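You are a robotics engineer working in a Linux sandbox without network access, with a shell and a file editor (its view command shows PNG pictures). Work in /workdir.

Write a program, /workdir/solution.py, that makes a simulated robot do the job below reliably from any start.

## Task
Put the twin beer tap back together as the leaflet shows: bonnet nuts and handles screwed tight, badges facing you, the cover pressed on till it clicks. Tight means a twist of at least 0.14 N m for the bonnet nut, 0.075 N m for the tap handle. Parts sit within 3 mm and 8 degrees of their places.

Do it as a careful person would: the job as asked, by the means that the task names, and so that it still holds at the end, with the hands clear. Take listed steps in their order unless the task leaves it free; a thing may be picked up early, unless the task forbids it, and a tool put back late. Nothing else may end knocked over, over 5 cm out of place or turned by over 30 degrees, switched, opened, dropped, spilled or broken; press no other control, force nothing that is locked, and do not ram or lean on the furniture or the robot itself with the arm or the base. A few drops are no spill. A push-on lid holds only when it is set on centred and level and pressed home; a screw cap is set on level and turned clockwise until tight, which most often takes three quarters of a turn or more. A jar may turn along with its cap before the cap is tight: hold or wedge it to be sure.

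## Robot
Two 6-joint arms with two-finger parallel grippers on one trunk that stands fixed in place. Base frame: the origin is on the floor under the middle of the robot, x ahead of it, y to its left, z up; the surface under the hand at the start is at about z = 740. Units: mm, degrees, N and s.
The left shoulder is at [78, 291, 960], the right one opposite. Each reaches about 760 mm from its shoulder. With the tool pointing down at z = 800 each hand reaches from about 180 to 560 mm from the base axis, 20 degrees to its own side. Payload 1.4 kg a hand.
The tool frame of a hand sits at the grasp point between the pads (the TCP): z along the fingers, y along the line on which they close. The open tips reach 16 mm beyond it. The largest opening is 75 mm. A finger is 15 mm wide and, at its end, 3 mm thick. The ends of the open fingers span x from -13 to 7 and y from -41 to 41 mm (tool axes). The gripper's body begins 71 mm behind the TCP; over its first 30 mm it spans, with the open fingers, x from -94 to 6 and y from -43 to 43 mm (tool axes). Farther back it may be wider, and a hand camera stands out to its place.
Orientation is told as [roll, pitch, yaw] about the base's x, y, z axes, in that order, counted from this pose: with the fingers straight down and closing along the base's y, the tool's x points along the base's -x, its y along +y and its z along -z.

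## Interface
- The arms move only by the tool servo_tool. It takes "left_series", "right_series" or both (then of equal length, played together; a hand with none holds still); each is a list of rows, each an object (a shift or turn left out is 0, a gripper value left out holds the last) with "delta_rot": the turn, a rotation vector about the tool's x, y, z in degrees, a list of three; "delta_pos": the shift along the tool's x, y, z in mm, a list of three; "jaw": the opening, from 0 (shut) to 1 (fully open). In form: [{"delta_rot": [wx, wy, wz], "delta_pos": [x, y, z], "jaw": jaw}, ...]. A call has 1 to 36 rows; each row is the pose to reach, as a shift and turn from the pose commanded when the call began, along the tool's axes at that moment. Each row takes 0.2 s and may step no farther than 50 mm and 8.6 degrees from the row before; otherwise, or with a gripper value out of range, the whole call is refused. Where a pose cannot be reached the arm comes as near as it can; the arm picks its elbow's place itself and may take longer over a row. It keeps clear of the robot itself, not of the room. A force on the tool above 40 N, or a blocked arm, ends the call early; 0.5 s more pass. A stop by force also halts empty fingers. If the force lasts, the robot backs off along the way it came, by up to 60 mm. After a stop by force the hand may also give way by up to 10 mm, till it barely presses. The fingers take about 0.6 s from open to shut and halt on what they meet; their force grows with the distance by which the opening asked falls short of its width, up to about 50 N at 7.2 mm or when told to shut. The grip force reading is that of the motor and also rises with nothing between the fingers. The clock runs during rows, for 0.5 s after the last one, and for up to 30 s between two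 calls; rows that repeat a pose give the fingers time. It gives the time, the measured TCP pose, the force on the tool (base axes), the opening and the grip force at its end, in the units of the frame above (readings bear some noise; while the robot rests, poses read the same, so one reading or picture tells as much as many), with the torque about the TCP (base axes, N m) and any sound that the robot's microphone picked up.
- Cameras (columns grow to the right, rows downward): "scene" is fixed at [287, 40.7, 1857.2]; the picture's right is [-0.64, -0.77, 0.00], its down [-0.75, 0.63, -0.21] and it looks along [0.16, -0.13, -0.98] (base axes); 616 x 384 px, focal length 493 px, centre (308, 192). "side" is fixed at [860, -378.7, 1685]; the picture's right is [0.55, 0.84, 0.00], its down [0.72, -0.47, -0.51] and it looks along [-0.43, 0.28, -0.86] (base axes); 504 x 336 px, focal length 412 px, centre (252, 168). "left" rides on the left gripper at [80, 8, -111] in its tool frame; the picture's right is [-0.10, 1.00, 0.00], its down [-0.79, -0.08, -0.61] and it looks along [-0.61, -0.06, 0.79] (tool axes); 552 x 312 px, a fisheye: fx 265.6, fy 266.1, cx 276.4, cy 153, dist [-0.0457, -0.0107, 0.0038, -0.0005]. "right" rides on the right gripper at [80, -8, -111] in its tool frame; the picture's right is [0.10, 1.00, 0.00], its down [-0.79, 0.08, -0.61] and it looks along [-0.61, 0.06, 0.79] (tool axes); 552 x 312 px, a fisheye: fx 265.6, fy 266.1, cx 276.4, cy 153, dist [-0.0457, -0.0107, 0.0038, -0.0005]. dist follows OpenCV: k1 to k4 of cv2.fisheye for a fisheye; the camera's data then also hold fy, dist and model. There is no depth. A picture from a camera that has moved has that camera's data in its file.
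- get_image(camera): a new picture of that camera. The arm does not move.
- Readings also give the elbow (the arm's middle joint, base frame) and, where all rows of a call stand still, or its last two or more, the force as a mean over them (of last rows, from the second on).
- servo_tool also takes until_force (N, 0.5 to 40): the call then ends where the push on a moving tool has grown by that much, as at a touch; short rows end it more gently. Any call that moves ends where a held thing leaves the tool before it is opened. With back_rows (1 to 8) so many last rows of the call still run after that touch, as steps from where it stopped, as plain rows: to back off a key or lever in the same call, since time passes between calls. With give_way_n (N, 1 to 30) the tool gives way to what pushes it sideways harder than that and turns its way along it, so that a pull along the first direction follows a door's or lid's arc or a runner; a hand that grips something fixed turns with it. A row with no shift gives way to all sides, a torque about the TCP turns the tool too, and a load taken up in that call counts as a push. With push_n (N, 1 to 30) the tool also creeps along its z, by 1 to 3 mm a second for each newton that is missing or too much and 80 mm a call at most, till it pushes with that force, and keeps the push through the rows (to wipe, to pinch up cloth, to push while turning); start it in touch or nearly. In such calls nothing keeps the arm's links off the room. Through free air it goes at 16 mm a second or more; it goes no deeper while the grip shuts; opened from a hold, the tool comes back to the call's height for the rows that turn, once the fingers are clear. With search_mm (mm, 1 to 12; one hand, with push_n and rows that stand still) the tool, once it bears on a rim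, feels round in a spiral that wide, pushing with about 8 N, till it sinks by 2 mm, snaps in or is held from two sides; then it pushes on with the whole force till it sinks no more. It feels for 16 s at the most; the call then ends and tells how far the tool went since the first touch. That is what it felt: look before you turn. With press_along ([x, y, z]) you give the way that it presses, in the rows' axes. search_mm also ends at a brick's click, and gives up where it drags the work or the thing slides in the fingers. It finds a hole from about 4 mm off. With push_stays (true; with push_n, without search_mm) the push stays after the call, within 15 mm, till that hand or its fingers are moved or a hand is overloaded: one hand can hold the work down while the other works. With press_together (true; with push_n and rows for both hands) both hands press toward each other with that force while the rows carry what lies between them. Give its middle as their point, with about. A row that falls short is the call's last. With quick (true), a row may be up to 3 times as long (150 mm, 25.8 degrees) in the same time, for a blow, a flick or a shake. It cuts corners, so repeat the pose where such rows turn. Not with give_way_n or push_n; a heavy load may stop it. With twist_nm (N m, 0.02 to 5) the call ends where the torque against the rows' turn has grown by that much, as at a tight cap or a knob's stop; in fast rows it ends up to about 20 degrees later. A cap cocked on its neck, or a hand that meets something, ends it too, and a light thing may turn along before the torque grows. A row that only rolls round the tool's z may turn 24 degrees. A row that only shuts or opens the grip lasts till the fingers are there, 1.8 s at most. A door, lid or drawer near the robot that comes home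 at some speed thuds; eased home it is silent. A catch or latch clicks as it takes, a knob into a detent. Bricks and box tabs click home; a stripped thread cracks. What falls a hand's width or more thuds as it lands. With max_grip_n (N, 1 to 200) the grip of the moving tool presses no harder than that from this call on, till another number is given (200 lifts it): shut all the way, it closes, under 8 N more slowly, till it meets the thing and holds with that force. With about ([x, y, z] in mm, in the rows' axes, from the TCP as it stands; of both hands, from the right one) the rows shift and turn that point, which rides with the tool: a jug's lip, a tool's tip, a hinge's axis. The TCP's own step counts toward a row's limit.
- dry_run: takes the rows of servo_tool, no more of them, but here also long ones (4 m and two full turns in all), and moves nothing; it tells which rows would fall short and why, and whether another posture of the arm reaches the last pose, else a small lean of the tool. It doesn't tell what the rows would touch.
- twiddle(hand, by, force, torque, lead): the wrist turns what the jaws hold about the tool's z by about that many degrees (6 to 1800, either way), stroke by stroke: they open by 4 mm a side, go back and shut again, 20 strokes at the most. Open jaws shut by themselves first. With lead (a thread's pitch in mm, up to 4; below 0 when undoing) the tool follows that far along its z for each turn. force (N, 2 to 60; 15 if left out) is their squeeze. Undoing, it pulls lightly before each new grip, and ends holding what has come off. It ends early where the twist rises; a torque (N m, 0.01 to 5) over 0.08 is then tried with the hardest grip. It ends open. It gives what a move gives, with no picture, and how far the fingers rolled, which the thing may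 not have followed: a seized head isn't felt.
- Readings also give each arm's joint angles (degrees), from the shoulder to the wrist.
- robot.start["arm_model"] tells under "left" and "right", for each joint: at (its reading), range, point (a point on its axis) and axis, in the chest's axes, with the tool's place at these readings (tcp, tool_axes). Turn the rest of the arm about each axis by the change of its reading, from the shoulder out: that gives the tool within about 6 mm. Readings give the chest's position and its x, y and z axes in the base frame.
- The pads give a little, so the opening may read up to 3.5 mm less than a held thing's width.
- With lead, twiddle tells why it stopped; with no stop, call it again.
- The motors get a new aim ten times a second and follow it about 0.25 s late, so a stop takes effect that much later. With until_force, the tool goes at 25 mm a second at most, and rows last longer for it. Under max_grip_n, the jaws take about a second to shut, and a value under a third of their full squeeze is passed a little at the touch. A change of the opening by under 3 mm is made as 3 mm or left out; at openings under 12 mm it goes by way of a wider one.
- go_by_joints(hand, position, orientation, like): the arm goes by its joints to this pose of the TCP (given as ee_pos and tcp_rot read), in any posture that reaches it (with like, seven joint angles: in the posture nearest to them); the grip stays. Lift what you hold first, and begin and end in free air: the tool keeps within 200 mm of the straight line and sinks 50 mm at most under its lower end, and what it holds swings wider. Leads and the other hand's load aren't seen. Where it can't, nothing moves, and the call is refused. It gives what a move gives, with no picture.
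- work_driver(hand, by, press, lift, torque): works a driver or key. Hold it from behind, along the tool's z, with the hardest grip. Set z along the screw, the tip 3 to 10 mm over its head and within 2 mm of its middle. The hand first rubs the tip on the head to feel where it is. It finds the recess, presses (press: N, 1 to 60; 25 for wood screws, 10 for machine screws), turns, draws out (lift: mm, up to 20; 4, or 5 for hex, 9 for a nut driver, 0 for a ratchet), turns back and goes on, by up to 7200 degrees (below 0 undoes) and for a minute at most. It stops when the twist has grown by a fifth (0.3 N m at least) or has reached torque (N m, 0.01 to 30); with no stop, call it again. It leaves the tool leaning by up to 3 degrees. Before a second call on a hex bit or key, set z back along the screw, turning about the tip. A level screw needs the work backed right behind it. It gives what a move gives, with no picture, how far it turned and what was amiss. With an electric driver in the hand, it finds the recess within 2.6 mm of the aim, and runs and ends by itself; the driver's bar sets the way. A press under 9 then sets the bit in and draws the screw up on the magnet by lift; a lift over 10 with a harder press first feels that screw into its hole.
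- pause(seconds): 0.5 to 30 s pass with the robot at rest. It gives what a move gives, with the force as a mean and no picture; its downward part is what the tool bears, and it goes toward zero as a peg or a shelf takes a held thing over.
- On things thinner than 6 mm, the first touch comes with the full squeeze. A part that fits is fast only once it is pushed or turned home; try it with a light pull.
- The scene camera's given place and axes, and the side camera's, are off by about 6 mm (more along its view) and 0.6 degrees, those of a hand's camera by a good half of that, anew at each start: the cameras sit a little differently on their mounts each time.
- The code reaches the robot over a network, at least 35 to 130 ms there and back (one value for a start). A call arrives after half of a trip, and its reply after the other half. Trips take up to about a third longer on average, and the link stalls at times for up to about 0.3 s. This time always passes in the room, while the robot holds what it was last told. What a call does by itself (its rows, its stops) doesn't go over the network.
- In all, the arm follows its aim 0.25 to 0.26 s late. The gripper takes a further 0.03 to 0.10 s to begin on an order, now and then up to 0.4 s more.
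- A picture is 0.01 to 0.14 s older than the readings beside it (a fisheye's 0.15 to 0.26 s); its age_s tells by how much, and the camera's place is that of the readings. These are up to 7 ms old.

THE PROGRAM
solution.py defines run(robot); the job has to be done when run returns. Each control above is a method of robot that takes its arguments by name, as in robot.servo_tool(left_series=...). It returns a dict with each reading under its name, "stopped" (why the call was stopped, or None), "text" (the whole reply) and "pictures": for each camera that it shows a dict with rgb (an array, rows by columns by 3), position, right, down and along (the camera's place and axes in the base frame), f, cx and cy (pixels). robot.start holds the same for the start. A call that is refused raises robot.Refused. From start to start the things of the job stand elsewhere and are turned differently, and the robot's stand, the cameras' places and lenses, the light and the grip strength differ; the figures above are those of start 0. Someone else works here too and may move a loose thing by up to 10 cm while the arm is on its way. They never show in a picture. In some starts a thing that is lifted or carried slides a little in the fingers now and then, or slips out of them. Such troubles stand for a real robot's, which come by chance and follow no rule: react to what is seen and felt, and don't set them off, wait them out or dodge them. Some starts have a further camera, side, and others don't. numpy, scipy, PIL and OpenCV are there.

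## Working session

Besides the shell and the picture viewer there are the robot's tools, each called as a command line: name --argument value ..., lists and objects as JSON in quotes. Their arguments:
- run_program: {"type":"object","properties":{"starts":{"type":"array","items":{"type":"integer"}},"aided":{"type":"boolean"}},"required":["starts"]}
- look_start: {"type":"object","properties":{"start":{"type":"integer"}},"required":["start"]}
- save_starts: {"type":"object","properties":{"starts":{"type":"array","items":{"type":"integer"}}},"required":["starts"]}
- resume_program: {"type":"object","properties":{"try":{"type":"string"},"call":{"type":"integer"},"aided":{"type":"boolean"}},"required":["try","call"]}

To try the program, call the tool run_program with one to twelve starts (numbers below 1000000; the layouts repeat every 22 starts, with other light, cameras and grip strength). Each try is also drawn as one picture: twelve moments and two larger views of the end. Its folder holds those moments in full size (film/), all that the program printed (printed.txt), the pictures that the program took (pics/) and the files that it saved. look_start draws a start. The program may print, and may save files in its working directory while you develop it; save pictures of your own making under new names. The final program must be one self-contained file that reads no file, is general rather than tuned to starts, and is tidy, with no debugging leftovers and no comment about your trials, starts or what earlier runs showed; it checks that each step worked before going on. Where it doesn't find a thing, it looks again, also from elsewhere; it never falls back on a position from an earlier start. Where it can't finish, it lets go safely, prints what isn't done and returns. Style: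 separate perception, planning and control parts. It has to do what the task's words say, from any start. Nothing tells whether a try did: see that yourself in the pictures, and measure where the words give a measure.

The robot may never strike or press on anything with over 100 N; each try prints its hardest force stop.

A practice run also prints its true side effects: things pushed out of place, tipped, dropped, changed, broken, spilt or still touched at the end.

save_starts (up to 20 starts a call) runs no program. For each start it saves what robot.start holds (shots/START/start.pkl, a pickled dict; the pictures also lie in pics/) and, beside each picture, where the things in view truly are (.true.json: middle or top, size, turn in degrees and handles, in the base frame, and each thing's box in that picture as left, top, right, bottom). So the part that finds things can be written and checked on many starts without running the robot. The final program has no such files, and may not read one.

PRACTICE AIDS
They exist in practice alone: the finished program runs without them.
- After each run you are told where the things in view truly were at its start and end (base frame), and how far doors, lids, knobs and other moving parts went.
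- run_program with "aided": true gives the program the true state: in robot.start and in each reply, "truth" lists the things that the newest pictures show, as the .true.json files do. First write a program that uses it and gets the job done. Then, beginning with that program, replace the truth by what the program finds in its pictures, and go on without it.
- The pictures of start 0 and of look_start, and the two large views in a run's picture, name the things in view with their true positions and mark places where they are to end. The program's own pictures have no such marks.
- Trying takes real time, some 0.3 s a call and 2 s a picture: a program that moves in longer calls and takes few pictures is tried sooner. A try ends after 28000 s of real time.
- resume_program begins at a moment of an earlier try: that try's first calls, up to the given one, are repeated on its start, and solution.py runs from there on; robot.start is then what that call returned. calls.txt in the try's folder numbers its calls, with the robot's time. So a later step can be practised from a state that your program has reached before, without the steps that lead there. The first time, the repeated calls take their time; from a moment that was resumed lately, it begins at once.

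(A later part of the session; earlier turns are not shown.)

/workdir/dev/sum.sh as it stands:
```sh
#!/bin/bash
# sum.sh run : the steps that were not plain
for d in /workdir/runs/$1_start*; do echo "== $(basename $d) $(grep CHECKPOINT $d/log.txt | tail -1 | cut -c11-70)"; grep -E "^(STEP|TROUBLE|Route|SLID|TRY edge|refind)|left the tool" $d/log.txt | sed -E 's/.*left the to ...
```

run_program --starts '[1,5,18,7,12,16]' --aided true

```text
start 1: the program ran to its end; ended at 558 s after 362 calls; force stops 0; side effects: none; picture: runs/056_start1/film.png
truly, at the start (base frame, mm): seat ring middle [370.0, -96.0, 746.0], turned 100.0 degrees; ball lever middle [509.0, 276.0, 788.0], turned -90.0 degrees; friction ring middle [570.0, 47.0, 750.0], turned -111.0 degrees; beer badge middle [509.0, 201.0, 783.0], turned -90.0 degrees; seat ring middle [390.0, -431.0, 746.0], turned -55.0 degrees; ball lever middle [448.0, -271.0, 788.0], turned -97.0 degrees; friction ring middle [481.0, -337.0, 751.0], turned 155.0 degrees; water badge middle [457.0, -197.0, 783.0], turned -97.0 degrees; bonnet nut middle [315.0, 61.0, 757.0], turned -160.0 degrees; tap handle middle [382.0, 6.0, 751.0], turned 96.0 degrees; bonnet nut middle [408.0, -184.0, 767.0], turned 87.0 degrees; tap handle middle [587.0, -322.0, 751.0], turned -73.0 degrees; manifold cover middle [241.0, 0.0, 747.0], turned 32.0 degrees; parts board middle [408.0, -266.0, 759.0], turned -97.0 degrees; parts board middle [469.0, 276.0, 759.0], turned -90.0 degrees
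truly, at the end (base frame, mm): seat ring middle [457.0, -80.0, 839.0], turned 121.0 degrees; ball lever middle [458.0, 60.0, 855.0], turned -90.0 degrees; friction ring middle [570.0, 47.0, 750.0], turned -111.0 degrees; beer badge middle [509.0, 201.0, 783.0], turned -90.0 degrees; seat ring middle [458.0, 60.0, 839.0], turned 0.0 degrees; ball lever middle [458.0, -80.0, 855.0], turned -91.0 degrees; friction ring middle [458.0, 60.0, 858.0], turned -155.0 degrees; water badge middle [456.0, -197.0, 783.0], turned -97.0 degrees; bonnet nut middle [315.0, 61.0, 757.0], turned -160.0 degrees; tap handle middle [382.0, 6.0, 751.0], turned 96.0 degrees; bonnet nut middle [408.0, -184.0, 767.0], turned 87.0 degrees; tap handle middle [587.0, -322.0, 751.0], turned -73.0 degrees; manifold cover middle [532.0, -10.0, 843.0], turned -58.0 degrees; parts board middle [408.0, -266.0, 759.0], turned -97.0 degrees; parts board middle [469.0, 276.0, 759.0], turned -90.0 degrees
Stopped: no friction ring could be found.
Not done: right friction ring, left bonnet nut, right bonnet nut, left handle, right handle, left badge, right badge.

start 5: the program ran to its end; ended at 3109 s after 1770 calls; force stops 42, the hardest at 52 N; side effects: none; picture: runs/056_start5/film.png
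truly, at the start (base frame, mm): seat ring middle [346.0, -180.0, 746.0], turned -101.0 degrees; ball lever middle [575.0, 172.0, 788.0], turned -73.0 degrees; friction ring middle [643.0, 62.0, 749.0], turned -100.0 degrees; beer badge middle [597.0, 100.0, 783.0], turned -73.0 degrees; seat ring middle [524.0, -241.0, 746.0], turned -74.0 degrees; ball lever middle [403.0, -386.0, 788.0], turned -64.0 degrees; friction ring middle [636.0, -259.0, 744.0], turned -69.0 degrees; water badge middle [370.0, -318.0, 783.0], turned -64.0 degrees; bonnet nut middle [340.0, -40.0, 757.0], turned -28.0 degrees; tap handle middle [469.0, 293.0, 751.0], turned 108.0 degrees; bonnet nut middle [401.0, -495.0, 767.0], turned -153.0 degrees; tap handle middle [569.0, -233.0, 756.0], turned -78.0 degrees; manifold cover middle [423.0, -132.0, 747.0], turned 10.0 degrees; parts board middle [367.0, -403.0, 759.0], turned -64.0 degrees
truly, at the end (base frame, mm): seat ring middle [253.0, 76.0, 746.0], turned -142.0 degrees; ball lever middle [379.0, -154.0, 748.0], turned 15.0 degrees; beer badge middle [597.0, 100.0, 783.0], turned -73.0 degrees; ball lever middle [457.0, -181.0, 855.0], turned -90.0 degrees; friction ring middle [375.0, 225.0, 744.0], turned -179.0 degrees; water badge middle [370.0, -318.0, 783.0], turned -64.0 degrees; bonnet nut middle [457.0, -40.0, 849.0], turned -106.0 degrees; tap handle middle [183.0, 47.0, 751.0], turned -34.0 degrees; bonnet nut middle [457.0, -180.0, 849.0], turned -115.0 degrees; tap handle middle [457.0, -40.0, 910.0], turned 126.0 degrees; manifold cover middle [532.0, -110.0, 843.0], turned 52.0 degrees; parts board middle [367.0, -403.0, 759.0], turned -64.0 degrees; parts board middle [536.0, 160.0, 759.0], turned -73.0 degrees
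Stopped: the handle could not be brought to its place.
Not done: left handle, right handle, left badge, right badge.

start 18: the program ran to its end; ended at 533 s after 348 calls; force stops 0; side effects: none; picture: runs/056_start18/film.png
truly, at the start (base frame, mm): seat ring middle [364.0, 112.0, 746.0], turned -4.0 degrees; ball lever middle [540.0, 143.0, 788.0], turned -82.0 degrees; friction ring middle [490.0, 10.0, 750.0], turned -169.0 degrees; beer badge middle [551.0, 69.0, 783.0], turned -82.0 degrees; seat ring middle [443.0, -195.0, 746.0], turned 146.0 degrees; ball lever middle [471.0, -399.0, 788.0], turned -61.0 degrees; friction ring middle [570.0, -217.0, 750.0], turned 154.0 degrees; water badge middle [435.0, -333.0, 783.0], turned -61.0 degrees; bonnet nut middle [429.0, -128.0, 757.0], turned -6.0 degrees; tap handle middle [393.0, 341.0, 751.0], turned 108.0 degrees; bonnet nut middle [393.0, -371.0, 767.0], turned 133.0 degrees; tap handle middle [479.0, -282.0, 750.0], turned 68.0 degrees; manifold cover middle [292.0, -123.0, 747.0], turned -56.0 degrees; parts board middle [500.0, 138.0, 759.0], turned -82.0 degrees; parts board middle [436.0, -418.0, 759.0], turned -61.0 degrees
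truly, at the end (base frame, mm): ball lever middle [456.0, -90.0, 855.0], turned -90.0 degrees; friction ring middle [455.0, -89.0, 858.0], turned 168.0 degrees; beer badge middle [550.0, 69.0, 783.0], turned -82.0 degrees; seat ring middle [457.0, -230.0, 839.0], turned 147.0 degrees; ball lever middle [457.0, -231.0, 855.0], turned -89.0 degrees; friction ring middle [570.0, -217.0, 750.0], turned 154.0 degrees; water badge middle [435.0, -333.0, 783.0], turned -61.0 degrees; bonnet nut middle [429.0, -128.0, 757.0], turned -6.0 degrees; tap handle middle [393.0, 341.0, 751.0], turned 108.0 degrees; bonnet nut middle [393.0, -371.0, 767.0], turned 133.0 degrees; tap handle middle [479.0, -282.0, 750.0], turned 68.0 degrees; manifold cover middle [532.0, -160.0, 843.0], turned -96.0 degrees; parts board middle [436.0, -418.0, 759.0], turned -61.0 degrees; parts board middle [500.0, 138.0, 759.0], turned -82.0 degrees
Stopped: no friction ring could be found.
Not done: right friction ring, left bonnet nut, right bonnet nut, left handle, right handle, left badge, right badge.

start 7: the program crashed; ended at 346 s after 222 calls; force stops 0; side effects: none; picture: runs/056_start7/film.png
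truly, at the start (base frame, mm): seat ring middle [303.0, 132.0, 746.0], turned 115.0 degrees; ball lever middle [523.0, 123.0, 788.0], turned -96.0 degrees; friction ring middle [716.0, 6.0, 744.0], turned 164.0 degrees; beer badge middle [514.0, 49.0, 783.0], turned -96.0 degrees; seat ring middle [325.0, -523.0, 746.0], turned -125.0 degrees; ball lever middle [537.0, -425.0, 788.0], turned -90.0 degrees; friction ring middle [618.0, -358.0, 744.0], turned 148.0 degrees; water badge middle [537.0, -350.0, 783.0], turned -90.0 degrees; bonnet nut middle [509.0, 185.0, 767.0], turned -128.0 degrees; tap handle middle [629.0, 82.0, 751.0], turned 76.0 degrees; bonnet nut middle [681.0, -534.0, 757.0], turned -133.0 degrees; tap handle middle [371.0, -435.0, 751.0], turned 30.0 degrees; manifold cover middle [454.0, -194.0, 747.0], turned 18.0 degrees; parts board middle [497.0, -425.0, 759.0], turned -90.0 degrees; parts board middle [483.0, 128.0, 759.0], turned -96.0 degrees
truly, at the end (base frame, mm): seat ring middle [507.0, -90.0, 839.0], turned 94.0 degrees; ball lever middle [459.0, 317.0, 748.0], turned 126.0 degrees; friction ring middle [716.0, 6.0, 744.0], turned 164.0 degrees; beer badge middle [514.0, 49.0, 783.0], turned -96.0 degrees; seat ring middle [507.0, -230.0, 839.0], turned -57.0 degrees; ball lever middle [537.0, -425.0, 788.0], turned -90.0 degrees; friction ring middle [618.0, -358.0, 744.0], turned 148.0 degrees; water badge middle [537.0, -350.0, 783.0], turned -90.0 degrees; bonnet nut middle [509.0, 185.0, 767.0], turned -128.0 degrees; tap handle middle [629.0, 82.0, 751.0], turned 76.0 degrees; bonnet nut middle [681.0, -534.0, 757.0], turned -133.0 degrees; tap handle middle [371.0, -435.0, 751.0], turned 30.0 degrees; manifold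 cover middle [582.0, -160.0, 843.0], turned -72.0 degrees; parts board middle [497.0, -425.0, 759.0], turned -90.0 degrees; parts board middle [483.0, 128.0, 759.0], turned -96.0 degrees
Traceback (most recent call last):
  File "solution.py", line 2802, in run
    job.work()
    ~~~~~~~~^^
  File "solution.py", line 2720, in work
    self.fit(*self.steps[0])
    ~~~~~~~~^^^^^^^^^^^^^^^^
  File "solution.py", line 2695, in fit
    if not self.move_part(kind, side, moves <= mishaps // 3, mishaps < 4):
           ~~~~~~~~~~~~~~^^^^^^^^^^^^^^^^^^^^^^^^^^^^^^^^^^^^^^^^^^^^^^^^
  File "solution.py", line 2633, in move_part
    part, pictures = (self.askew, []) if self.askew else cell.find(kind, side, wanted, self.lost_at)
                                                         ~~~~~~~~~^^^^^^^^^^^^^^^^^^^^^^^^^^^^^^^^^^
  File "solution.py", line 2186, in find
    self.search(kind, places)
    ~~~~~~~~~~~^^^^^^^^^^^^^^
  File "solution.py", line 2173, in search
    self.take_stock(pictures, [kind])
    ~~~~~~~~~~~~~~~^^^^^^^^^^^^^^^^^^
  File "solution.py", line 2119, in take_stock
    for found in find_parts(self.sights(pictures), self.survey, kinds, limit):
                 ~~~~~~~~~~^^^^^^^^^^^^^^^^^^^^^^^^^^^^^^^^^^^^^^^^^^^^^^^^^^
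  File "solution.py", line 1333, in find_parts
    for spot in colour_spots(sights, survey, kind.colour, 28 if kind is NUT else 8, limit):
                                             ^^^^^^^^^^^
AttributeError: 'Kind' object has no attribute 'colour'

start 12: the program ran to its end; ended at 1421 s after 781 calls; force stops 0; side effects: none; picture: runs/056_start12/film.png
truly, at the start (base frame, mm): seat ring middle [691.0, 63.0, 746.0], turned -140.0 degrees; ball lever middle [495.0, 139.0, 788.0], turned -81.0 degrees; friction ring middle [413.0, -58.0, 744.0], turned -104.0 degrees; beer badge middle [506.0, 65.0, 783.0], turned -81.0 degrees; seat ring middle [428.0, -544.0, 749.0], turned -180.0 degrees; ball lever middle [526.0, -403.0, 788.0], turned -86.0 degrees; friction ring middle [398.0, -257.0, 744.0], turned 126.0 degrees; water badge middle [522.0, -329.0, 783.0], turned -86.0 degrees; bonnet nut middle [607.0, 162.0, 757.0], turned -152.0 degrees; tap handle middle [408.0, 315.0, 751.0], turned -92.0 degrees; bonnet nut middle [650.0, -355.0, 757.0], turned -103.0 degrees; tap handle middle [621.0, -471.0, 751.0], turned -168.0 degrees; manifold cover middle [292.0, -425.0, 747.0], turned 84.0 degrees; parts board middle [487.0, -406.0, 759.0], turned -86.0 degrees; parts board middle [455.0, 133.0, 759.0], turned -81.0 degrees
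truly, at the end (base frame, mm): seat ring middle [507.0, -91.0, 839.0], turned -149.0 degrees; ball lever middle [506.0, -91.0, 855.0], turned -90.0 degrees; friction ring middle [506.0, -90.0, 858.0], turned -129.0 degrees; beer badge middle [583.0, -90.0, 861.0], turned -90.0 degrees; seat ring middle [507.0, -230.0, 839.0], turned 153.0 degrees; ball lever middle [506.0, -230.0, 855.0], turned -91.0 degrees; friction ring middle [506.0, -231.0, 858.0], turned 110.0 degrees; water badge middle [582.0, -231.0, 861.0], turned -90.0 degrees; bonnet nut middle [507.0, -90.0, 849.0], turned -174.0 degrees; tap handle middle [506.0, -91.0, 922.0], turned -171.0 degrees; bonnet nut middle [507.0, -230.0, 849.0], turned -113.0 degrees; tap handle middle [506.0, -230.0, 922.0], turned 178.0 degrees; manifold cover middle [582.0, -160.0, 843.0], turned 174.0 degrees; parts board middle [455.0, 133.0, 759.0], turned -81.0 degrees; parts board middle [487.0, -406.0, 759.0], turned -86.0 degrees

start 16: the program ran to its end; ended at 1509 s after 931 calls; force stops 7, the hardest at 42 N; side effects: tap bonnet0 on the floor; picture: runs/056_start16/film.png
truly, at the start (base frame, mm): seat ring middle [485.0, 421.0, 746.0], turned -161.0 degrees; ball lever middle [481.0, 229.0, 788.0], turned -80.0 degrees; friction ring middle [330.0, -59.0, 744.0], turned -147.0 degrees; beer badge middle [494.0, 155.0, 783.0], turned -80.0 degrees; seat ring middle [700.0, -410.0, 746.0], turned 56.0 degrees; ball lever middle [593.0, -298.0, 788.0], turned -76.0 degrees; friction ring middle [314.0, -376.0, 744.0], turned 59.0 degrees; water badge middle [574.0, -226.0, 783.0], turned -76.0 degrees; bonnet nut middle [435.0, 59.0, 757.0], turned -164.0 degrees;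 tap handle middle [421.0, 290.0, 761.0], turned -103.0 degrees; bonnet nut middle [411.0, -266.0, 757.0], turned 52.0 degrees; tap handle middle [646.0, -394.0, 760.0], turned 176.0 degrees; manifold cover middle [276.0, 12.0, 747.0], turned 40.0 degrees; parts board middle [441.0, 222.0, 759.0], turned -80.0 degrees
truly, at the end (base frame, mm): ball lever middle [457.0, 10.0, 855.0], turned -90.0 degrees; beer badge middle [494.0, 155.0, 783.0], turned -80.0 degrees; ball lever middle [457.0, -130.0, 855.0], turned -90.0 degrees; friction ring middle [457.0, -130.0, 858.0], turned 138.0 degrees; water badge middle [574.0, -225.0, 783.0], turned -76.0 degrees; tap handle middle [420.0, 291.0, 761.0], turned -58.0 degrees; bonnet nut middle [457.0, 10.0, 849.0], turned 87.0 degrees; tap handle middle [646.0, -394.0, 760.0], turned 176.0 degrees; manifold cover middle [532.0, -60.0, 843.0], turned -10.0 degrees; parts board middle [441.0, 223.0, 759.0], turned -80.0 degrees; parts board middle [554.0, -308.0, 759.0], turned -76.0 degrees
Stopped: no bonnet nut could be found.
Not done: right bonnet nut, left handle, right handle, left badge, right badge.
```

```bash
cd /workdir && dev/sum.sh 056 900
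```

```text
== 056_start1  7 call 254 real 285 cpu 61 rss 436
friction ring left: fric drag 4.71 left 48 48 [38 58 13] 14 | fric fit 1.28 right 1 50 [-52 -327 12] 49 | e | 
friction ring right: !no friction ring could be found | 
== 056_start12  0 call 780 real 969 cpu 153 rss 428
seat ring right: seat rest 3.96 right 10 10 [-155 -385 9] 90 | seat fit 1.99 left 29 60 [-289 162 9] 91 | e | e | e | S | S | 
handle right: hand rest 1.71 right 24 22 [39 -311 10] 88 | hand fit 0.67 right 18 70 [-294 165 10] 88 | e | 
== 056_start16  5 call 789 real 980 cpu 198 rss 414
seat ring right: seat rest 4.01 right 41 40 [169 -351 6] 1 | seat fit 0.58 right 10 10 [-186 -477 6] 0 | e | 
bonnet nut left: bonn fit 1.29 left 40 40 [-97 119 17] 0 | !the bonnet nut is not on its place | bonn fit 0.87 right 20 20 [-121 -206 18] 1 | S | S | S | S | !the right hand met something | bonn fit 0.89 right 21 20 [-180 -430 18] 1 | !the right hand met something | bonn fit 1.01 right 21 20 [-177 -448 18] 1 | S | S | S | S | S | !the right hand met something | bonn fit 2.93 right 32 60 [-201 -425 17] 90 | !the right hand met something | bonn rest 3.15 right 51 40 [-161 -453 17] 90 | S | bonn fit 0.87 left 21 20 [-185 -14 18] 1 | !the left hand met something | bonn fit 0.88 left 20 20 [-139 513 18] 1 | !the left hand met something | bonn fit 0.91 left 20 20 [-142 504 18] 0 | 
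bonnet nut right: !no bonnet nut could be found | 
== 056_start18  7 call 264 real 301 cpu 62 rss 427
friction ring left: fric rest 4.23 left 21 20 [-42 170 10] 91 | fric fit 2.32 right 20 70 [-217 188 10] 90 | e | 
friction ring right: !no friction ring could be found | 
== 056_start5  4 call 1174 real 1568 cpu 302 rss 465
seat ring right: seat rest 11.79 right 35 35 [-8 -132 6] 1 | S | seat fit 0.55 right 1 0 [-244 196 6] 1 | e | 
friction ring right: fric rest 6.33 left 33 30 [109 172 10] 32 | !the fingers missed the friction ring | fric rest 3.33 left 35 35 [66 97 4] 0 | fric fit 0.62 right 10 10 [-163 198 4] 0 | e | e | 
bonnet nut left: bonn fit 0.81 right 10 10 [-192 70 17] 1 | !the bonnet nut is not on its place | bonn fit 0.7 right 11 10 [-131 -386 28] 1 | S | S | !the right hand met something | bonn fit 0.86 right 10 10 [-252 36 17] 1 | !the right hand met something | bonn fit 0.85 right 10 10 [-241 113 18] 0 | !the right hand met something | bonn fit 0.87 right 20 20 [-245 110 18] 0 | !the right hand met something | bonn rest 3.94 right 10 10 [-119 114 17] 89 | bonn fit 1.92 left 20 70 [-254 139 17] 90 | 
handle left: hand fit 0.59 left 7 80 [-63 403 11] 87 | e | refind [0.76 0.51] | !the handle did not come tight | !the handle is not on its place | hand fit 0.99 right 7 80 [-257 229 11] 87 | !the right hand met something | hand fit 1.34 right 7 80 [30 -152 10] 87 | !the right hand met something | hand fit 1.65 right 7 80 [-257 229 11] 87 | e | refind [0.75 0.51] | !the handle did not come tight | !the handle is not on its place | hand fit 1.34 left 27 60 [-143 321 11] 87 | S | e | refind [0.53 0.49] | !the handle is not on its place | !the right hand was stopped on its way | hand fit 2.05 right 7 80 [30 -152 10] 87 | !the right hand met something | hand fit 1.95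 left 28 60 [-114 278 11] 88 | e | refind [0.52 0.5] | !the handle is not on its place | hand fit 2.6 right 11 90 [30 -152 10] 87 | e | refind [0.77 0.76] | DROP | !the handle did not come tight | !the handle is not on its place |
== 056_start7  10 call 182 real 204 cpu 44 rss 420
cover left: cove rest 6.66 left 50 50 [-127 -33 7] 0 | cove fit 1.02 right 30 30 [-294 161 7] 1 | e | 
seat ring left: seat fit 0.67 right 10 10 [-280 291 6] 1 | !the seat ring is no longer where it was | seat fit 0.88 right 30 30 [-215 363 6] 1 | e | 
ball lever left: ball fit 1.09 left 40 40 [-60 283 48] 0 | e | S | !the left hand cannot reach that far | 
```

```bash
cd /workdir && cat src/q_cell.py src/e_parts.py
```

```text
# ----------------------------------------------------------------------------
# Control: both arms in their surroundings, and looking round
# ----------------------------------------------------------------------------

class Cell:
    """The two arms and what is known of the things round them."""

    def __init__(self, robot):
        self.robot, self.survey = robot, Survey()
        self.arms = {side: Arm(robot, side, self.survey) for side in SIDES}
        self.fixed_cameras = [name for name in robot.start.get("pictures", ["scene"]) if name not in SIDES]
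        self.usable, self.pictures, self.parts, self.awkward, self.setbacks = [], [], [], [], []

    def clutter(self, without=None):
        """The solids of the parts that are not on the tap."""
        return [solid for part in self.parts if part is not without and part.match > 0.55 for solid in part.solids()]

    def other(self, arm):
        return self.arms["left" if arm.side == "right" else "right"]

    def room(self, arm):
        return Room(self.survey.solids() + self.clutter(), self.other(arm).body())

    def room_to_plan(self, without=None):
        return Room(self.survey.solids() + self.clutter(without), setbacks=self.setbacks)

    def mishaps_at(self, part):
        return sum(norm(part.middle - place) < 20 for place in self.awkward)

    def park(self, arm):
        goal = inverse(Pose((240, 290 * sign_of(arm.side), 1010), TOOL_DOWN), arm.side)
        if joint_way(arm.joints, goal) > 40:
            arm.travel(goal, self.room(arm))

    def picture(self, camera):
        """A new picture in which the robot's own parts are marked as hiding what lies behind them."""
        if camera in SIDES:
            picture = self.arms[camera].picture()
        else:
            picture = Picture(camera, self.robot.get_image(camera=camera)["pictures"][camera])
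            self.survey.place(picture)
        picture.cover_solids(Solids(stand(0)))
        for side in SIDES:
            if side != camera:
                picture.cover_balls(self.arms[side].body())
        return picture

    def views(self, arm, target, choices, blockers=()):
        """A list with one picture of a point, or with none, from the best (turn, lean, distance) that the hand can reach."""
        mount, bearing, room = self.survey.mounts[arm.side], heading(target - shoulder(arm.side)), self.room(arm)
        blockers, points = Solids(stand(16) + list(blockers)), target + 3 * UP + 10 * circle(6)
        tools = [view_pose(mount, target, bearing + turn, lean, distance) for turn, lean, distance in choices]
        for hidden, tool in sorted(((blockers.hide(points, tool(mount.p)).sum() // 2, tool) for tool in tools), key=first):
            joints = self.survey.joints_for(arm.side, tool)
            if hidden < 3 and joint_room(joints) >= 3 and room.gap(arm.balls(joints)) >= 20:
                with suppress(NoWay):
                    arm.travel(joints, room)
                    return [self.picture(arm.side)]
        return []

    def find_tap(self):
        survey = self.survey
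        for arm in self.arms.values():
            self.park(arm)
        self.pictures = [self.picture(camera) for camera in self.fixed_cameras + list(SIDES)]
        fixed = self.pictures[:-2]
        if not (survey.find_tap(fixed[:1]) or survey.find_tap(self.pictures)):
            raise Trouble("the tap is not in sight")
        for picture in fixed:
            survey.align([picture])
            survey.improve(picture)
        survey.find_others(self.pictures)
        self.stock_boards()

    def stock_boards(self):
        self.parts = [Part(kind, self.survey.pose(side + " board") @ racked(kind, side), guided=True)
                      for side in SIDES for kind in (LEVER, BADGE) if side + " board" in self.survey.known]

    def calibrate(self, arm):
        """Learns how this arm's readings err, by looking at its fingers and at the tap from several places."""
        survey, tap = self.survey, self.survey.pose("tap")
        shots = []
        for opening in (24, 75):
            arm.grip(opening)
            shots.append((arm.picture(), arm.width))
        survey.mounts[arm.side], fit = find_mount(shots, survey.mounts[arm.side])
        dbg("mount", arm.side, survey.mounts[arm.side].p, fit)  # DBG
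        body, board = tap((-40, 0, 60)), tap((-90, 270 * sign_of(arm.side), 0))
        pictures = []
        for target, turn, lean, distance in ((board, 0, 10, 330), (body, 0, 20, 330), (body, 30, 30, 300), (body, -30, 35, 280),
                                             (body, 0, 45, 260), (body, 0, 10, 260), (board, 0, 35, 250)):
            pictures += self.views(arm, target, [(turn, lean, distance + extra) for extra in (0, 60, 120, 180)])
        if len(pictures) >= 3 and survey.align(pictures[:4]) > 0.5:
            self.usable.append(arm)
            for picture in pictures:
                survey.improve(picture)
            self.pictures += pictures
        self.park(arm)

    def look_round(self):
        """Finds the tap, calibrates the arms that can reach it, and then finds the boards exactly."""
        survey = self.survey
        self.find_tap()
        for arm in self.arms.values():
            if norm((survey.pose("tap")((NECK_X, 0, 0)) - shoulder(arm.side))[:2]) < 740:
                self.calibrate(arm)
        if not self.usable:
            raise Trouble("neither hand's camera could be matched with the tap")
        blind = [side for side in SIDES if self.arms[side] not in self.usable]
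        self.pictures = [picture for picture in self.pictures if picture.name not in blind]
        for picture in self.pictures:
            survey.place(picture)
        survey.find_others([picture for k, picture in enumerate(self.pictures) if k % 2 or picture.name not in SIDES])
        for picture in self.pictures:
            survey.improve(picture, survey.known)
        for picture in self.pictures:
            survey.place(picture)
        self.stock_boards()
        self.take_stock(self.pictures, LOOSE_KINDS)
        self.pictures = []

    def sights(self, pictures):
        hulls = [hull for part in self.parts if part.kind not in LOOSE_KINDS for hull in part.hulls()]
        return [Sight(picture, self.survey, hulls) for picture in pictures]

    def take_stock(self, pictures, kinds, limit=10):
        """Adds the likely places of parts of these kinds to the list."""
        for found in find_parts(self.sights(pictures), self.survey, kinds, limit):
            known = [part for part in self.parts if part.kind is found.kind and overlap(part, found)]
            if all(0 < part.match < found.match for part in known):
                self.parts = [part for part in self.parts if part not in known] + [found]
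        dbg("stock", [(p.kind.name[:4], *p.middle.astype(int).tolist(), round(float(p.match), 2)) for p in self.parts])  # DBG

    def close_views(self, part):
        """Pictures of a part from two sides, taken by the nearest hand."""
        arm = min(self.usable, key=lambda arm: norm(part.middle - shoulder(arm.side)))
        self.park(self.other(arm))
        others = [other for other in self.parts if other.match > 0.7 and not overlap(other, part)]
        blockers, pictures = self.survey.solids() + [solid for other in others for solid in other.solids()], []
        for turns in ((-20, -40, 0, -60), (25, 45, 10, 65)):
            choices = [(turn, lean, distance) for distance in (220, 290, 380) for lean in (20, 30, 10, 40, 50, 0) for turn in turns]
            pictures += self.views(arm, part.middle, choices, blockers)
        for picture in pictures:
            self.survey.improve(picture, self.survey.known, self.clutter())
        return pictures

    def inspect(self, guess):
        """Looks closely at a guess; gives the part as it truly lies, or None, and the pictures."""
        pictures = self.close_views(guess)
        if guess.kind not in LOOSE_KINDS:
            return guess, pictures
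        guess.match = 0.0
        if not pictures:
            return None, pictures
        sights = self.sights(pictures)
        part = measure_part(guess.kind, guess.middle, sights, self.survey)
        dbg("inspect", part.kind.name, part.middle, part.tilt, part.match)  # DBG
        if part.match < 0.62:
            return None, pictures
        for k, other in enumerate(self.parts):
            near = norm(other.middle - part.middle) < 70 + other.kind.height / 2
            if near and other.kind in LOOSE_KINDS and other.match > 0.45:
                self.parts[k] = other = measure_part(other.kind, other.middle, sights, self.survey)
                if overlap(other, part) and other.kind is not part.kind and other.match > part.match + 0.03:
                    return None, pictures
        self.parts = [other for other in self.parts if other is not guess and not overlap(other, part)] + [part]
        return part, pictures

    def search(self, kind, places):
        """Looks for parts of one kind anew, with the fixed cameras and with the hands' cameras turned on these places."""
        pictures = []
        for place in places:
            arm = min(self.usable, key=lambda arm: norm(place - shoulder(arm.side)))
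            self.park(self.other(arm))
            for turn in (-25, 25):
                pictures += self.views(arm, place, itertools.product([turn, 2 * turn], (10, 20, 0, 35), (300, 370, 450)))
        for arm in self.arms.values():
            self.park(arm)
        pictures += [self.picture(camera) for camera in self.fixed_cameras]
        for picture in pictures:
            self.survey.improve(picture, self.survey.known, self.clutter())
        self.take_stock(pictures, [kind])

    def find(self, kind, side, wanted, lost_at=None):
        """A part for the seat on this side, of which `wanted` are still loose, with close pictures of it."""
        tap = self.survey.pose("tap")
        rounds = [[], [tap((-170, y, 0)) for y in (250, 0, -250)], [tap((60, y, 0)) for y in (330, 110, -110, -330)],
                  [tap((x, y, 0)) for x in (-280, -40) for y in (450, 150, -150, -450)]]
        if lost_at is not None:
            rounds[0] = [lost_at * [1, 1, 0] + TABLE * UP]
        for number, places in enumerate(rounds):
            if places:
                if number % 3 == 0:
                    self.parts = [part for part in self.parts if part.match > 0]
                self.search(kind, places)
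            for _ in range(4):
                guesses = sorted((part for part in self.parts if part.kind is kind and part.match > 0.4),
                                 key=lambda part: -part.match)
                guesses = [guess for guess in guesses[:wanted] if guess.match > guesses[0].match - 0.25]
                if guesses:
                    part, pictures = self.inspect(min(guesses, key=lambda guess: (
                        self.mishaps_at(guess), -tap.inv(guess.middle)[1] * sign_of(side))))
                    if part:
                        return part, pictures
        raise Hopeless("no %s could be found" % kind.name)


# ----------------------------------------------------------------------------
# Perception: the loose parts
# ----------------------------------------------------------------------------

class Part:
    """A part, where it is, and how well it matched the pictures there. A guided one can only be lifted straight up."""

    def __init__(self, kind, pose, match=1.0, guided=False):
        self.kind, self.pose, self.match, self.guided, self.still = kind, pose, match, guided, True

    @property
    def middle(self):
        return self.pose((0, 0, self.kind.height / 2))

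    @property
    def tilt(self):
        return angle(self.pose.axis, UP)

    def flipped(self):
        return Part(self.kind, self.pose @ Pose((0, 0, self.kind.height), rx(180)), self.match)

    @property
    def surface(self):
        return self.middle + self.kind.points @ self.pose.R.T

    def propped(self, solids):
        """Whether it rests on something on both sides of its middle."""
        gaps = np.minimum(self.surface[:, 2] - TABLE, solids.distance(self.surface))
        offsets = (self.surface[gaps < max(gaps.min(), 0) + 2] - self.middle) @ unit(self.pose.axis * [1, 1, 0])
        return offsets.min() < 0 < offsets.max()

    def solids(self):
        return self.kind.shape.at(self.pose)

    def hulls(self):
        return [self.pose(hull) for hull in self.kind.shape.hulls]


class Sight:
    """A picture as evidence for parts: +1 where it has their colour, -1 where not, 0 where it cannot tell."""

    def __init__(self, picture, survey, hulls):
        self.picture, self.maps = picture, {}
        self.plain, self.off_plate = picture.free.copy(), np.ones_like(picture.free)
        plate, *tap = (survey.pose(name)(hull) for name in survey.known if not name.endswith("board")
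                       for hull in survey.shapes[name].hulls)
        for hull in tap + list(hulls) + [survey.leaflet]:
            picture.cover(hull, 1, self.plain)
        picture.cover(plate, 1, self.off_plate)

    def evidence(self, colour):
        """The evidence, and beside it its weight."""
        if colour not in self.maps:
            likeness = self.picture.colour(colour)
            weight = self.plain * self.off_plate if colour == "grey" else self.plain
            if colour == "red":
                weight = np.maximum(weight, (likeness > 0.5) * self.picture.free)
            self.maps = {colour: np.dstack([(2 * likeness - 1) * weight, weight]).astype(np.float32)}
        return self.maps[colour]

    def worth(self, point, colour):
        """How much the picture can tell of a part at this point."""
        weight = look_up(self.evidence(colour), self.picture.pixels(point + 12 * circle(8)))[:, 1].mean()
        return weight * self.picture.clarity(point)


def frames_along(axes):
    across = unit(np.cross(np.where(np.abs(axes[:, 2:]) < 0.99, UP, EY), axes))
    return np.stack([across, np.cross(axes, across), axes], -1)


def match_poses(kind, sights, middles, axes):
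    """How much more, from -1 to 1, the pictures show a part's colour within each pose's outline than round it."""
    frames = frames_along(axes).transpose(0, 2, 1).astype(np.float32)
    points, normals = middles[:, None].astype(np.float32) + kind.points @ frames, kind.normals @ frames
    sums = np.zeros((2, len(middles), 2))
    for sight in sights:
        picture, evidence = sight.picture, sight.evidence(kind.colour)
        view = unit(picture.camera.p - middles)
        facing = np.einsum("nmi,ni->nm", normals, view.astype(np.float32))
        skyward = 2 * facing * normals[..., 2] > view[:, 2:] + 0.1
        shares = np.maximum(facing, 0) * kind.areas * np.where(kind.looks == MIRROR, np.where(skyward, 1, -0.5), kind.looks)
        shares /= np.maximum(shares, 0).sum(1, keepdims=True) + 1e-6
        seen = look_up(evidence, picture.pixels(points))
        sideways = unit(np.cross(axes, view) + 1e-6)
        ways = circle(12)[:, :2] @ np.stack([sideways, np.cross(view, sideways)], 1)
        along = np.einsum("nki,ni->nk", ways, axes)[..., None]
        ends = np.where(np.abs(along) < 1e-3, 0, np.sign(along)) * axes[:, None] * kind.height / 2
        rim = unit(ways - along * axes[:, None]) * kind.radius + ways * (2 + 1.5 / picture.scale_at(middles[0]))
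        halo = look_up(evidence, picture.pixels(middles[:, None] + ends + rim))
        worth = picture.clarity(middles[0])
        sums[0] += worth * np.einsum("nm,nmi->ni", np.maximum(shares, 0), seen)
        sums[1] += worth * (np.einsum("nm,nmi->ni", np.maximum(-shares, 0), seen) + halo.mean(1))
    inside, outside = sums[..., 0] / (sums[..., 1] + 0.07)
    return (inside - outside) / 2


def rest_poses(kind, survey, tries):
    """The middles and axes of a part set down as in each (x, y, tilt, bearing)."""
    tilt, bearing = np.radians(tries[:, 2:4]).T
    axes = np.stack([np.sin(tilt) * np.cos(bearing), np.sin(tilt) * np.sin(bearing), np.cos(tilt)], 1)
    outline = np.concatenate([circle(8) * kind.radius_at(z) + UP * (z - kind.height / 2)
                              for z in np.linspace(0, kind.height, 2 + int(kind.height // 25))])
    points = tries[:, None, :3] * [1, 1, 0] + outline @ frames_along(axes).transpose(0, 2, 1)
    return np.column_stack([tries[:, :2], (survey.ground(points) - points[..., 2]).max(1)]), axes


def resting_tilts(kind):
    """The tilts at which a part lies still by itself, and the range in which it may lean on something."""
    if kind is HANDLE:
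        return [87.0], (70, 104)
    if kind is COVER:
        return [0.0], (8, 35)
    return [0.0, 90.0], (10, 75 if kind.height < 20 else 110)


def guess_poses(kind, sights, survey, near, spread, count=500):
    """For each way of resting, the part near a point that best matches the pictures; the best one first."""
    sights = sorted(sights, key=lambda sight: -sight.worth(near, kind.colour))[:4]
    random, found = np.random.default_rng(0), []
    still, leaning_range = resting_tilts(kind)
    for low, high in [(tilt, tilt) for tilt in still] + [leaning_range]:
        size = count if high else count // 3
        tries = np.column_stack([near[:2] + random.normal(0, spread, (size, 2)), random.uniform(low, high, size),
                                 random.uniform(0, 360, size)])
        for scale in (1.0, 0.5, 0.25, None):
            middles, axes = rest_poses(kind, survey, tries)
            scores = match_poses(kind, sights, middles, axes)
            order = np.argsort(-scores)
            if scale is None or scores[order[0]] < 0.2:
                break
            best = tries[order[:10]]
            turned = best + [0, 0, 0, 180]
            steps = random.normal(0, scale, (size // 30 * 10, 4)) * [0.4 * spread, 0.4 * spread, 10, 15]
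            tries = np.concatenate([best, turned, best.repeat(size // 30, 0) + steps])
            tries[:, 2] = np.clip(tries[:, 2], low, high)
        frame = frames_along(axes[order[:1]])[0]
        pose = Pose(middles[order[0]] - frame[:, 2] * kind.height / 2, frame)
        found.append(Part(kind, pose, scores[order[0]] - (0.05 if low < high else 0.0)))
    return sorted(found, key=lambda part: -part.match)


def colour_spots(sights, survey, colour, height, limit):
    """Points at this height over the ground where the pictures agree on a colour, with mat or wood round them."""
    xs, ys = np.arange(110.0, 900, 4), np.arange(-780.0, 780, 4)
    points = np.array(grid(xs, ys, 0)).reshape(len(xs), len(ys), 3)
    points[..., 2] = survey.ground(points) + height
    total = backing = weights = 0
    for sight in sights:
        picture = sight.picture
        uv, worth = picture.pixels(points), np.minimum(picture.clarity(points), 1.0)
        seen = look_up(sight.evidence(colour), uv)
        total, weights = total + worth * seen[..., 0], weights + worth * seen[..., 1]
        backing = backing + worth * seen[..., 1] * look_up(picture.colour("mat") + picture.colour("wood"), uv)
    agreed = cv2.GaussianBlur(total / (weights + 0.15), (0, 0), 1.0)
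    on_table_top = cv2.blur(backing, (21, 21)) > 0.3 * cv2.blur(weights, (21, 21))
    on_table_top &= Solids(survey.solids() + stand(0)).distance(points.reshape(-1, 3)).reshape(agreed.shape) > 0
    on_table_top &= np.hypot(points[..., 0] - shoulder("left")[0], np.abs(points[..., 1]) - shoulder("left")[1]) < 780
    scores = np.where(on_table_top & (agreed > 0), agreed - 0.5 * cv2.blur(agreed, (15, 15)), 0)
    spots = []
    while len(spots) < limit and scores.max() > 0.1:
        i, j = np.unravel_index(np.argmax(scores), scores.shape)
        spots.append(points[i, j])
        scores[max(i - 5, 0):i + 6, max(j - 5, 0):j + 6] = 0
    return spots


def overlap(a, b):
    """Whether two guesses claim the same place."""
    return min(Solids(a.solids()).distance([b.middle])[0], Solids(b.solids()).distance([a.middle])[0]) < 4


def find_parts(sights, survey, kinds, limit=10):
    """Likely places of parts of these kinds. One that overlaps a better guess is trusted less."""
    guesses = []
    for kind in kinds:
        for spot in colour_spots(sights, survey, kind.colour, 28 if kind is NUT else 8, limit):
            guesses.append(guess_poses(kind, sights, survey, spot, kind.spread, 300)[0])
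    parts = []
    for guess in sorted(guesses, key=lambda part: -part.match - 0.001 * (part.kind.height + part.kind.radius)):
        rivals = [part.kind for part in parts if overlap(guess, part)]
        if guess.match > 0.3 and guess.kind not in rivals:
            guess.match -= 0.1 * bool(rivals)
            parts.append(guess)
    return parts


def fit_part(part, sights, survey):
    """The part moved so that its edges lie on those in the pictures, with a match that also counts the edges."""
    kind, pictures, blockers = part.kind, [sight.picture for sight in sights], Solids(survey.solids())
    middle, lift = Pose(part.middle, part.pose.R), Pose((0, 0, -kind.height / 2))
    still = min(abs(part.tilt - tilt) for tilt in resting_tilts(kind)[0] + [180]) < 0.1

    def pose_at(x):
        return middle.shifted(x[:3]) @ Pose(R=rotation([x[3], x[4], 0])) @ lift

    def poses_of(x):
        return [(picture.camera @ Pose(R=rotation([*x[5 + 2 * k:7 + 2 * k], 0]))).inv @ pose_at(x)
                for k, picture in enumerate(pictures)]

    def outlines_of(x, poses):
        found = []
        for picture, seen in zip(pictures, poses):
            points, tangents = kind.shape.edges(seen, np.zeros(3))
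            keep = ~blockers.hide(pose_at(x)(points), picture.camera.p, 1.0)
            found.append(Outline(picture, points[keep], tangents[keep], seen))
        return found

    turns = [12, 12] if not still else [1, 1] if abs(part.pose.axis[2]) > 0.9 else [1.5, 12]
    prior = information_of([4, 4, 0.4 if still else 3], turns, [0.3, 0.3] * len(pictures))
    problem = poses_of, outlines_of, np.zeros(len(prior))
    x, _, support = fit_edges(*problem, prior, (2.5, 2, 1.4, 1, 0.8), search_edges(*problem, np.linalg.inv(prior), 0.2))
    fitted = Part(kind, pose_at(x))
    colour = match_poses(kind, sights, fitted.middle[None], fitted.pose.axis[None])[0]
    oddness = (0.0 if still else 0.03 if fitted.propped(blockers) else 0.09) + 0.04 * (fitted.tilt > 105)
    fitted.match, fitted.still = (colour + share_of(support)) / 2 - oddness, still
    fitted.detail = (round(float(colour), 2), round(share_of(support), 2))  # DBG
    return fitted


def measure_part(kind, near, sights, survey):
    """The part of this kind near a point that fits close pictures best."""
    guesses = guess_poses(kind, sights, survey, near, kind.spread)
    if kind in (NUT, FRICTION_RING):
        guesses += [guess.flipped() for guess in guesses if guess.tilt > 45 or kind is FRICTION_RING]
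    if kind is NUT:
        guesses.append(min(guesses, key=lambda guess: guess.tilt).flipped())
    fits = [fit_part(guess, sights, survey) for guess in guesses if guess.match > 0.2]
    dbg("measure", kind.name, [(round(f.tilt), round(heading(f.pose.axis)), *f.detail) for f in fits])  # DBG
    return max(fits, key=lambda part: part.match, default=guesses[0])
```

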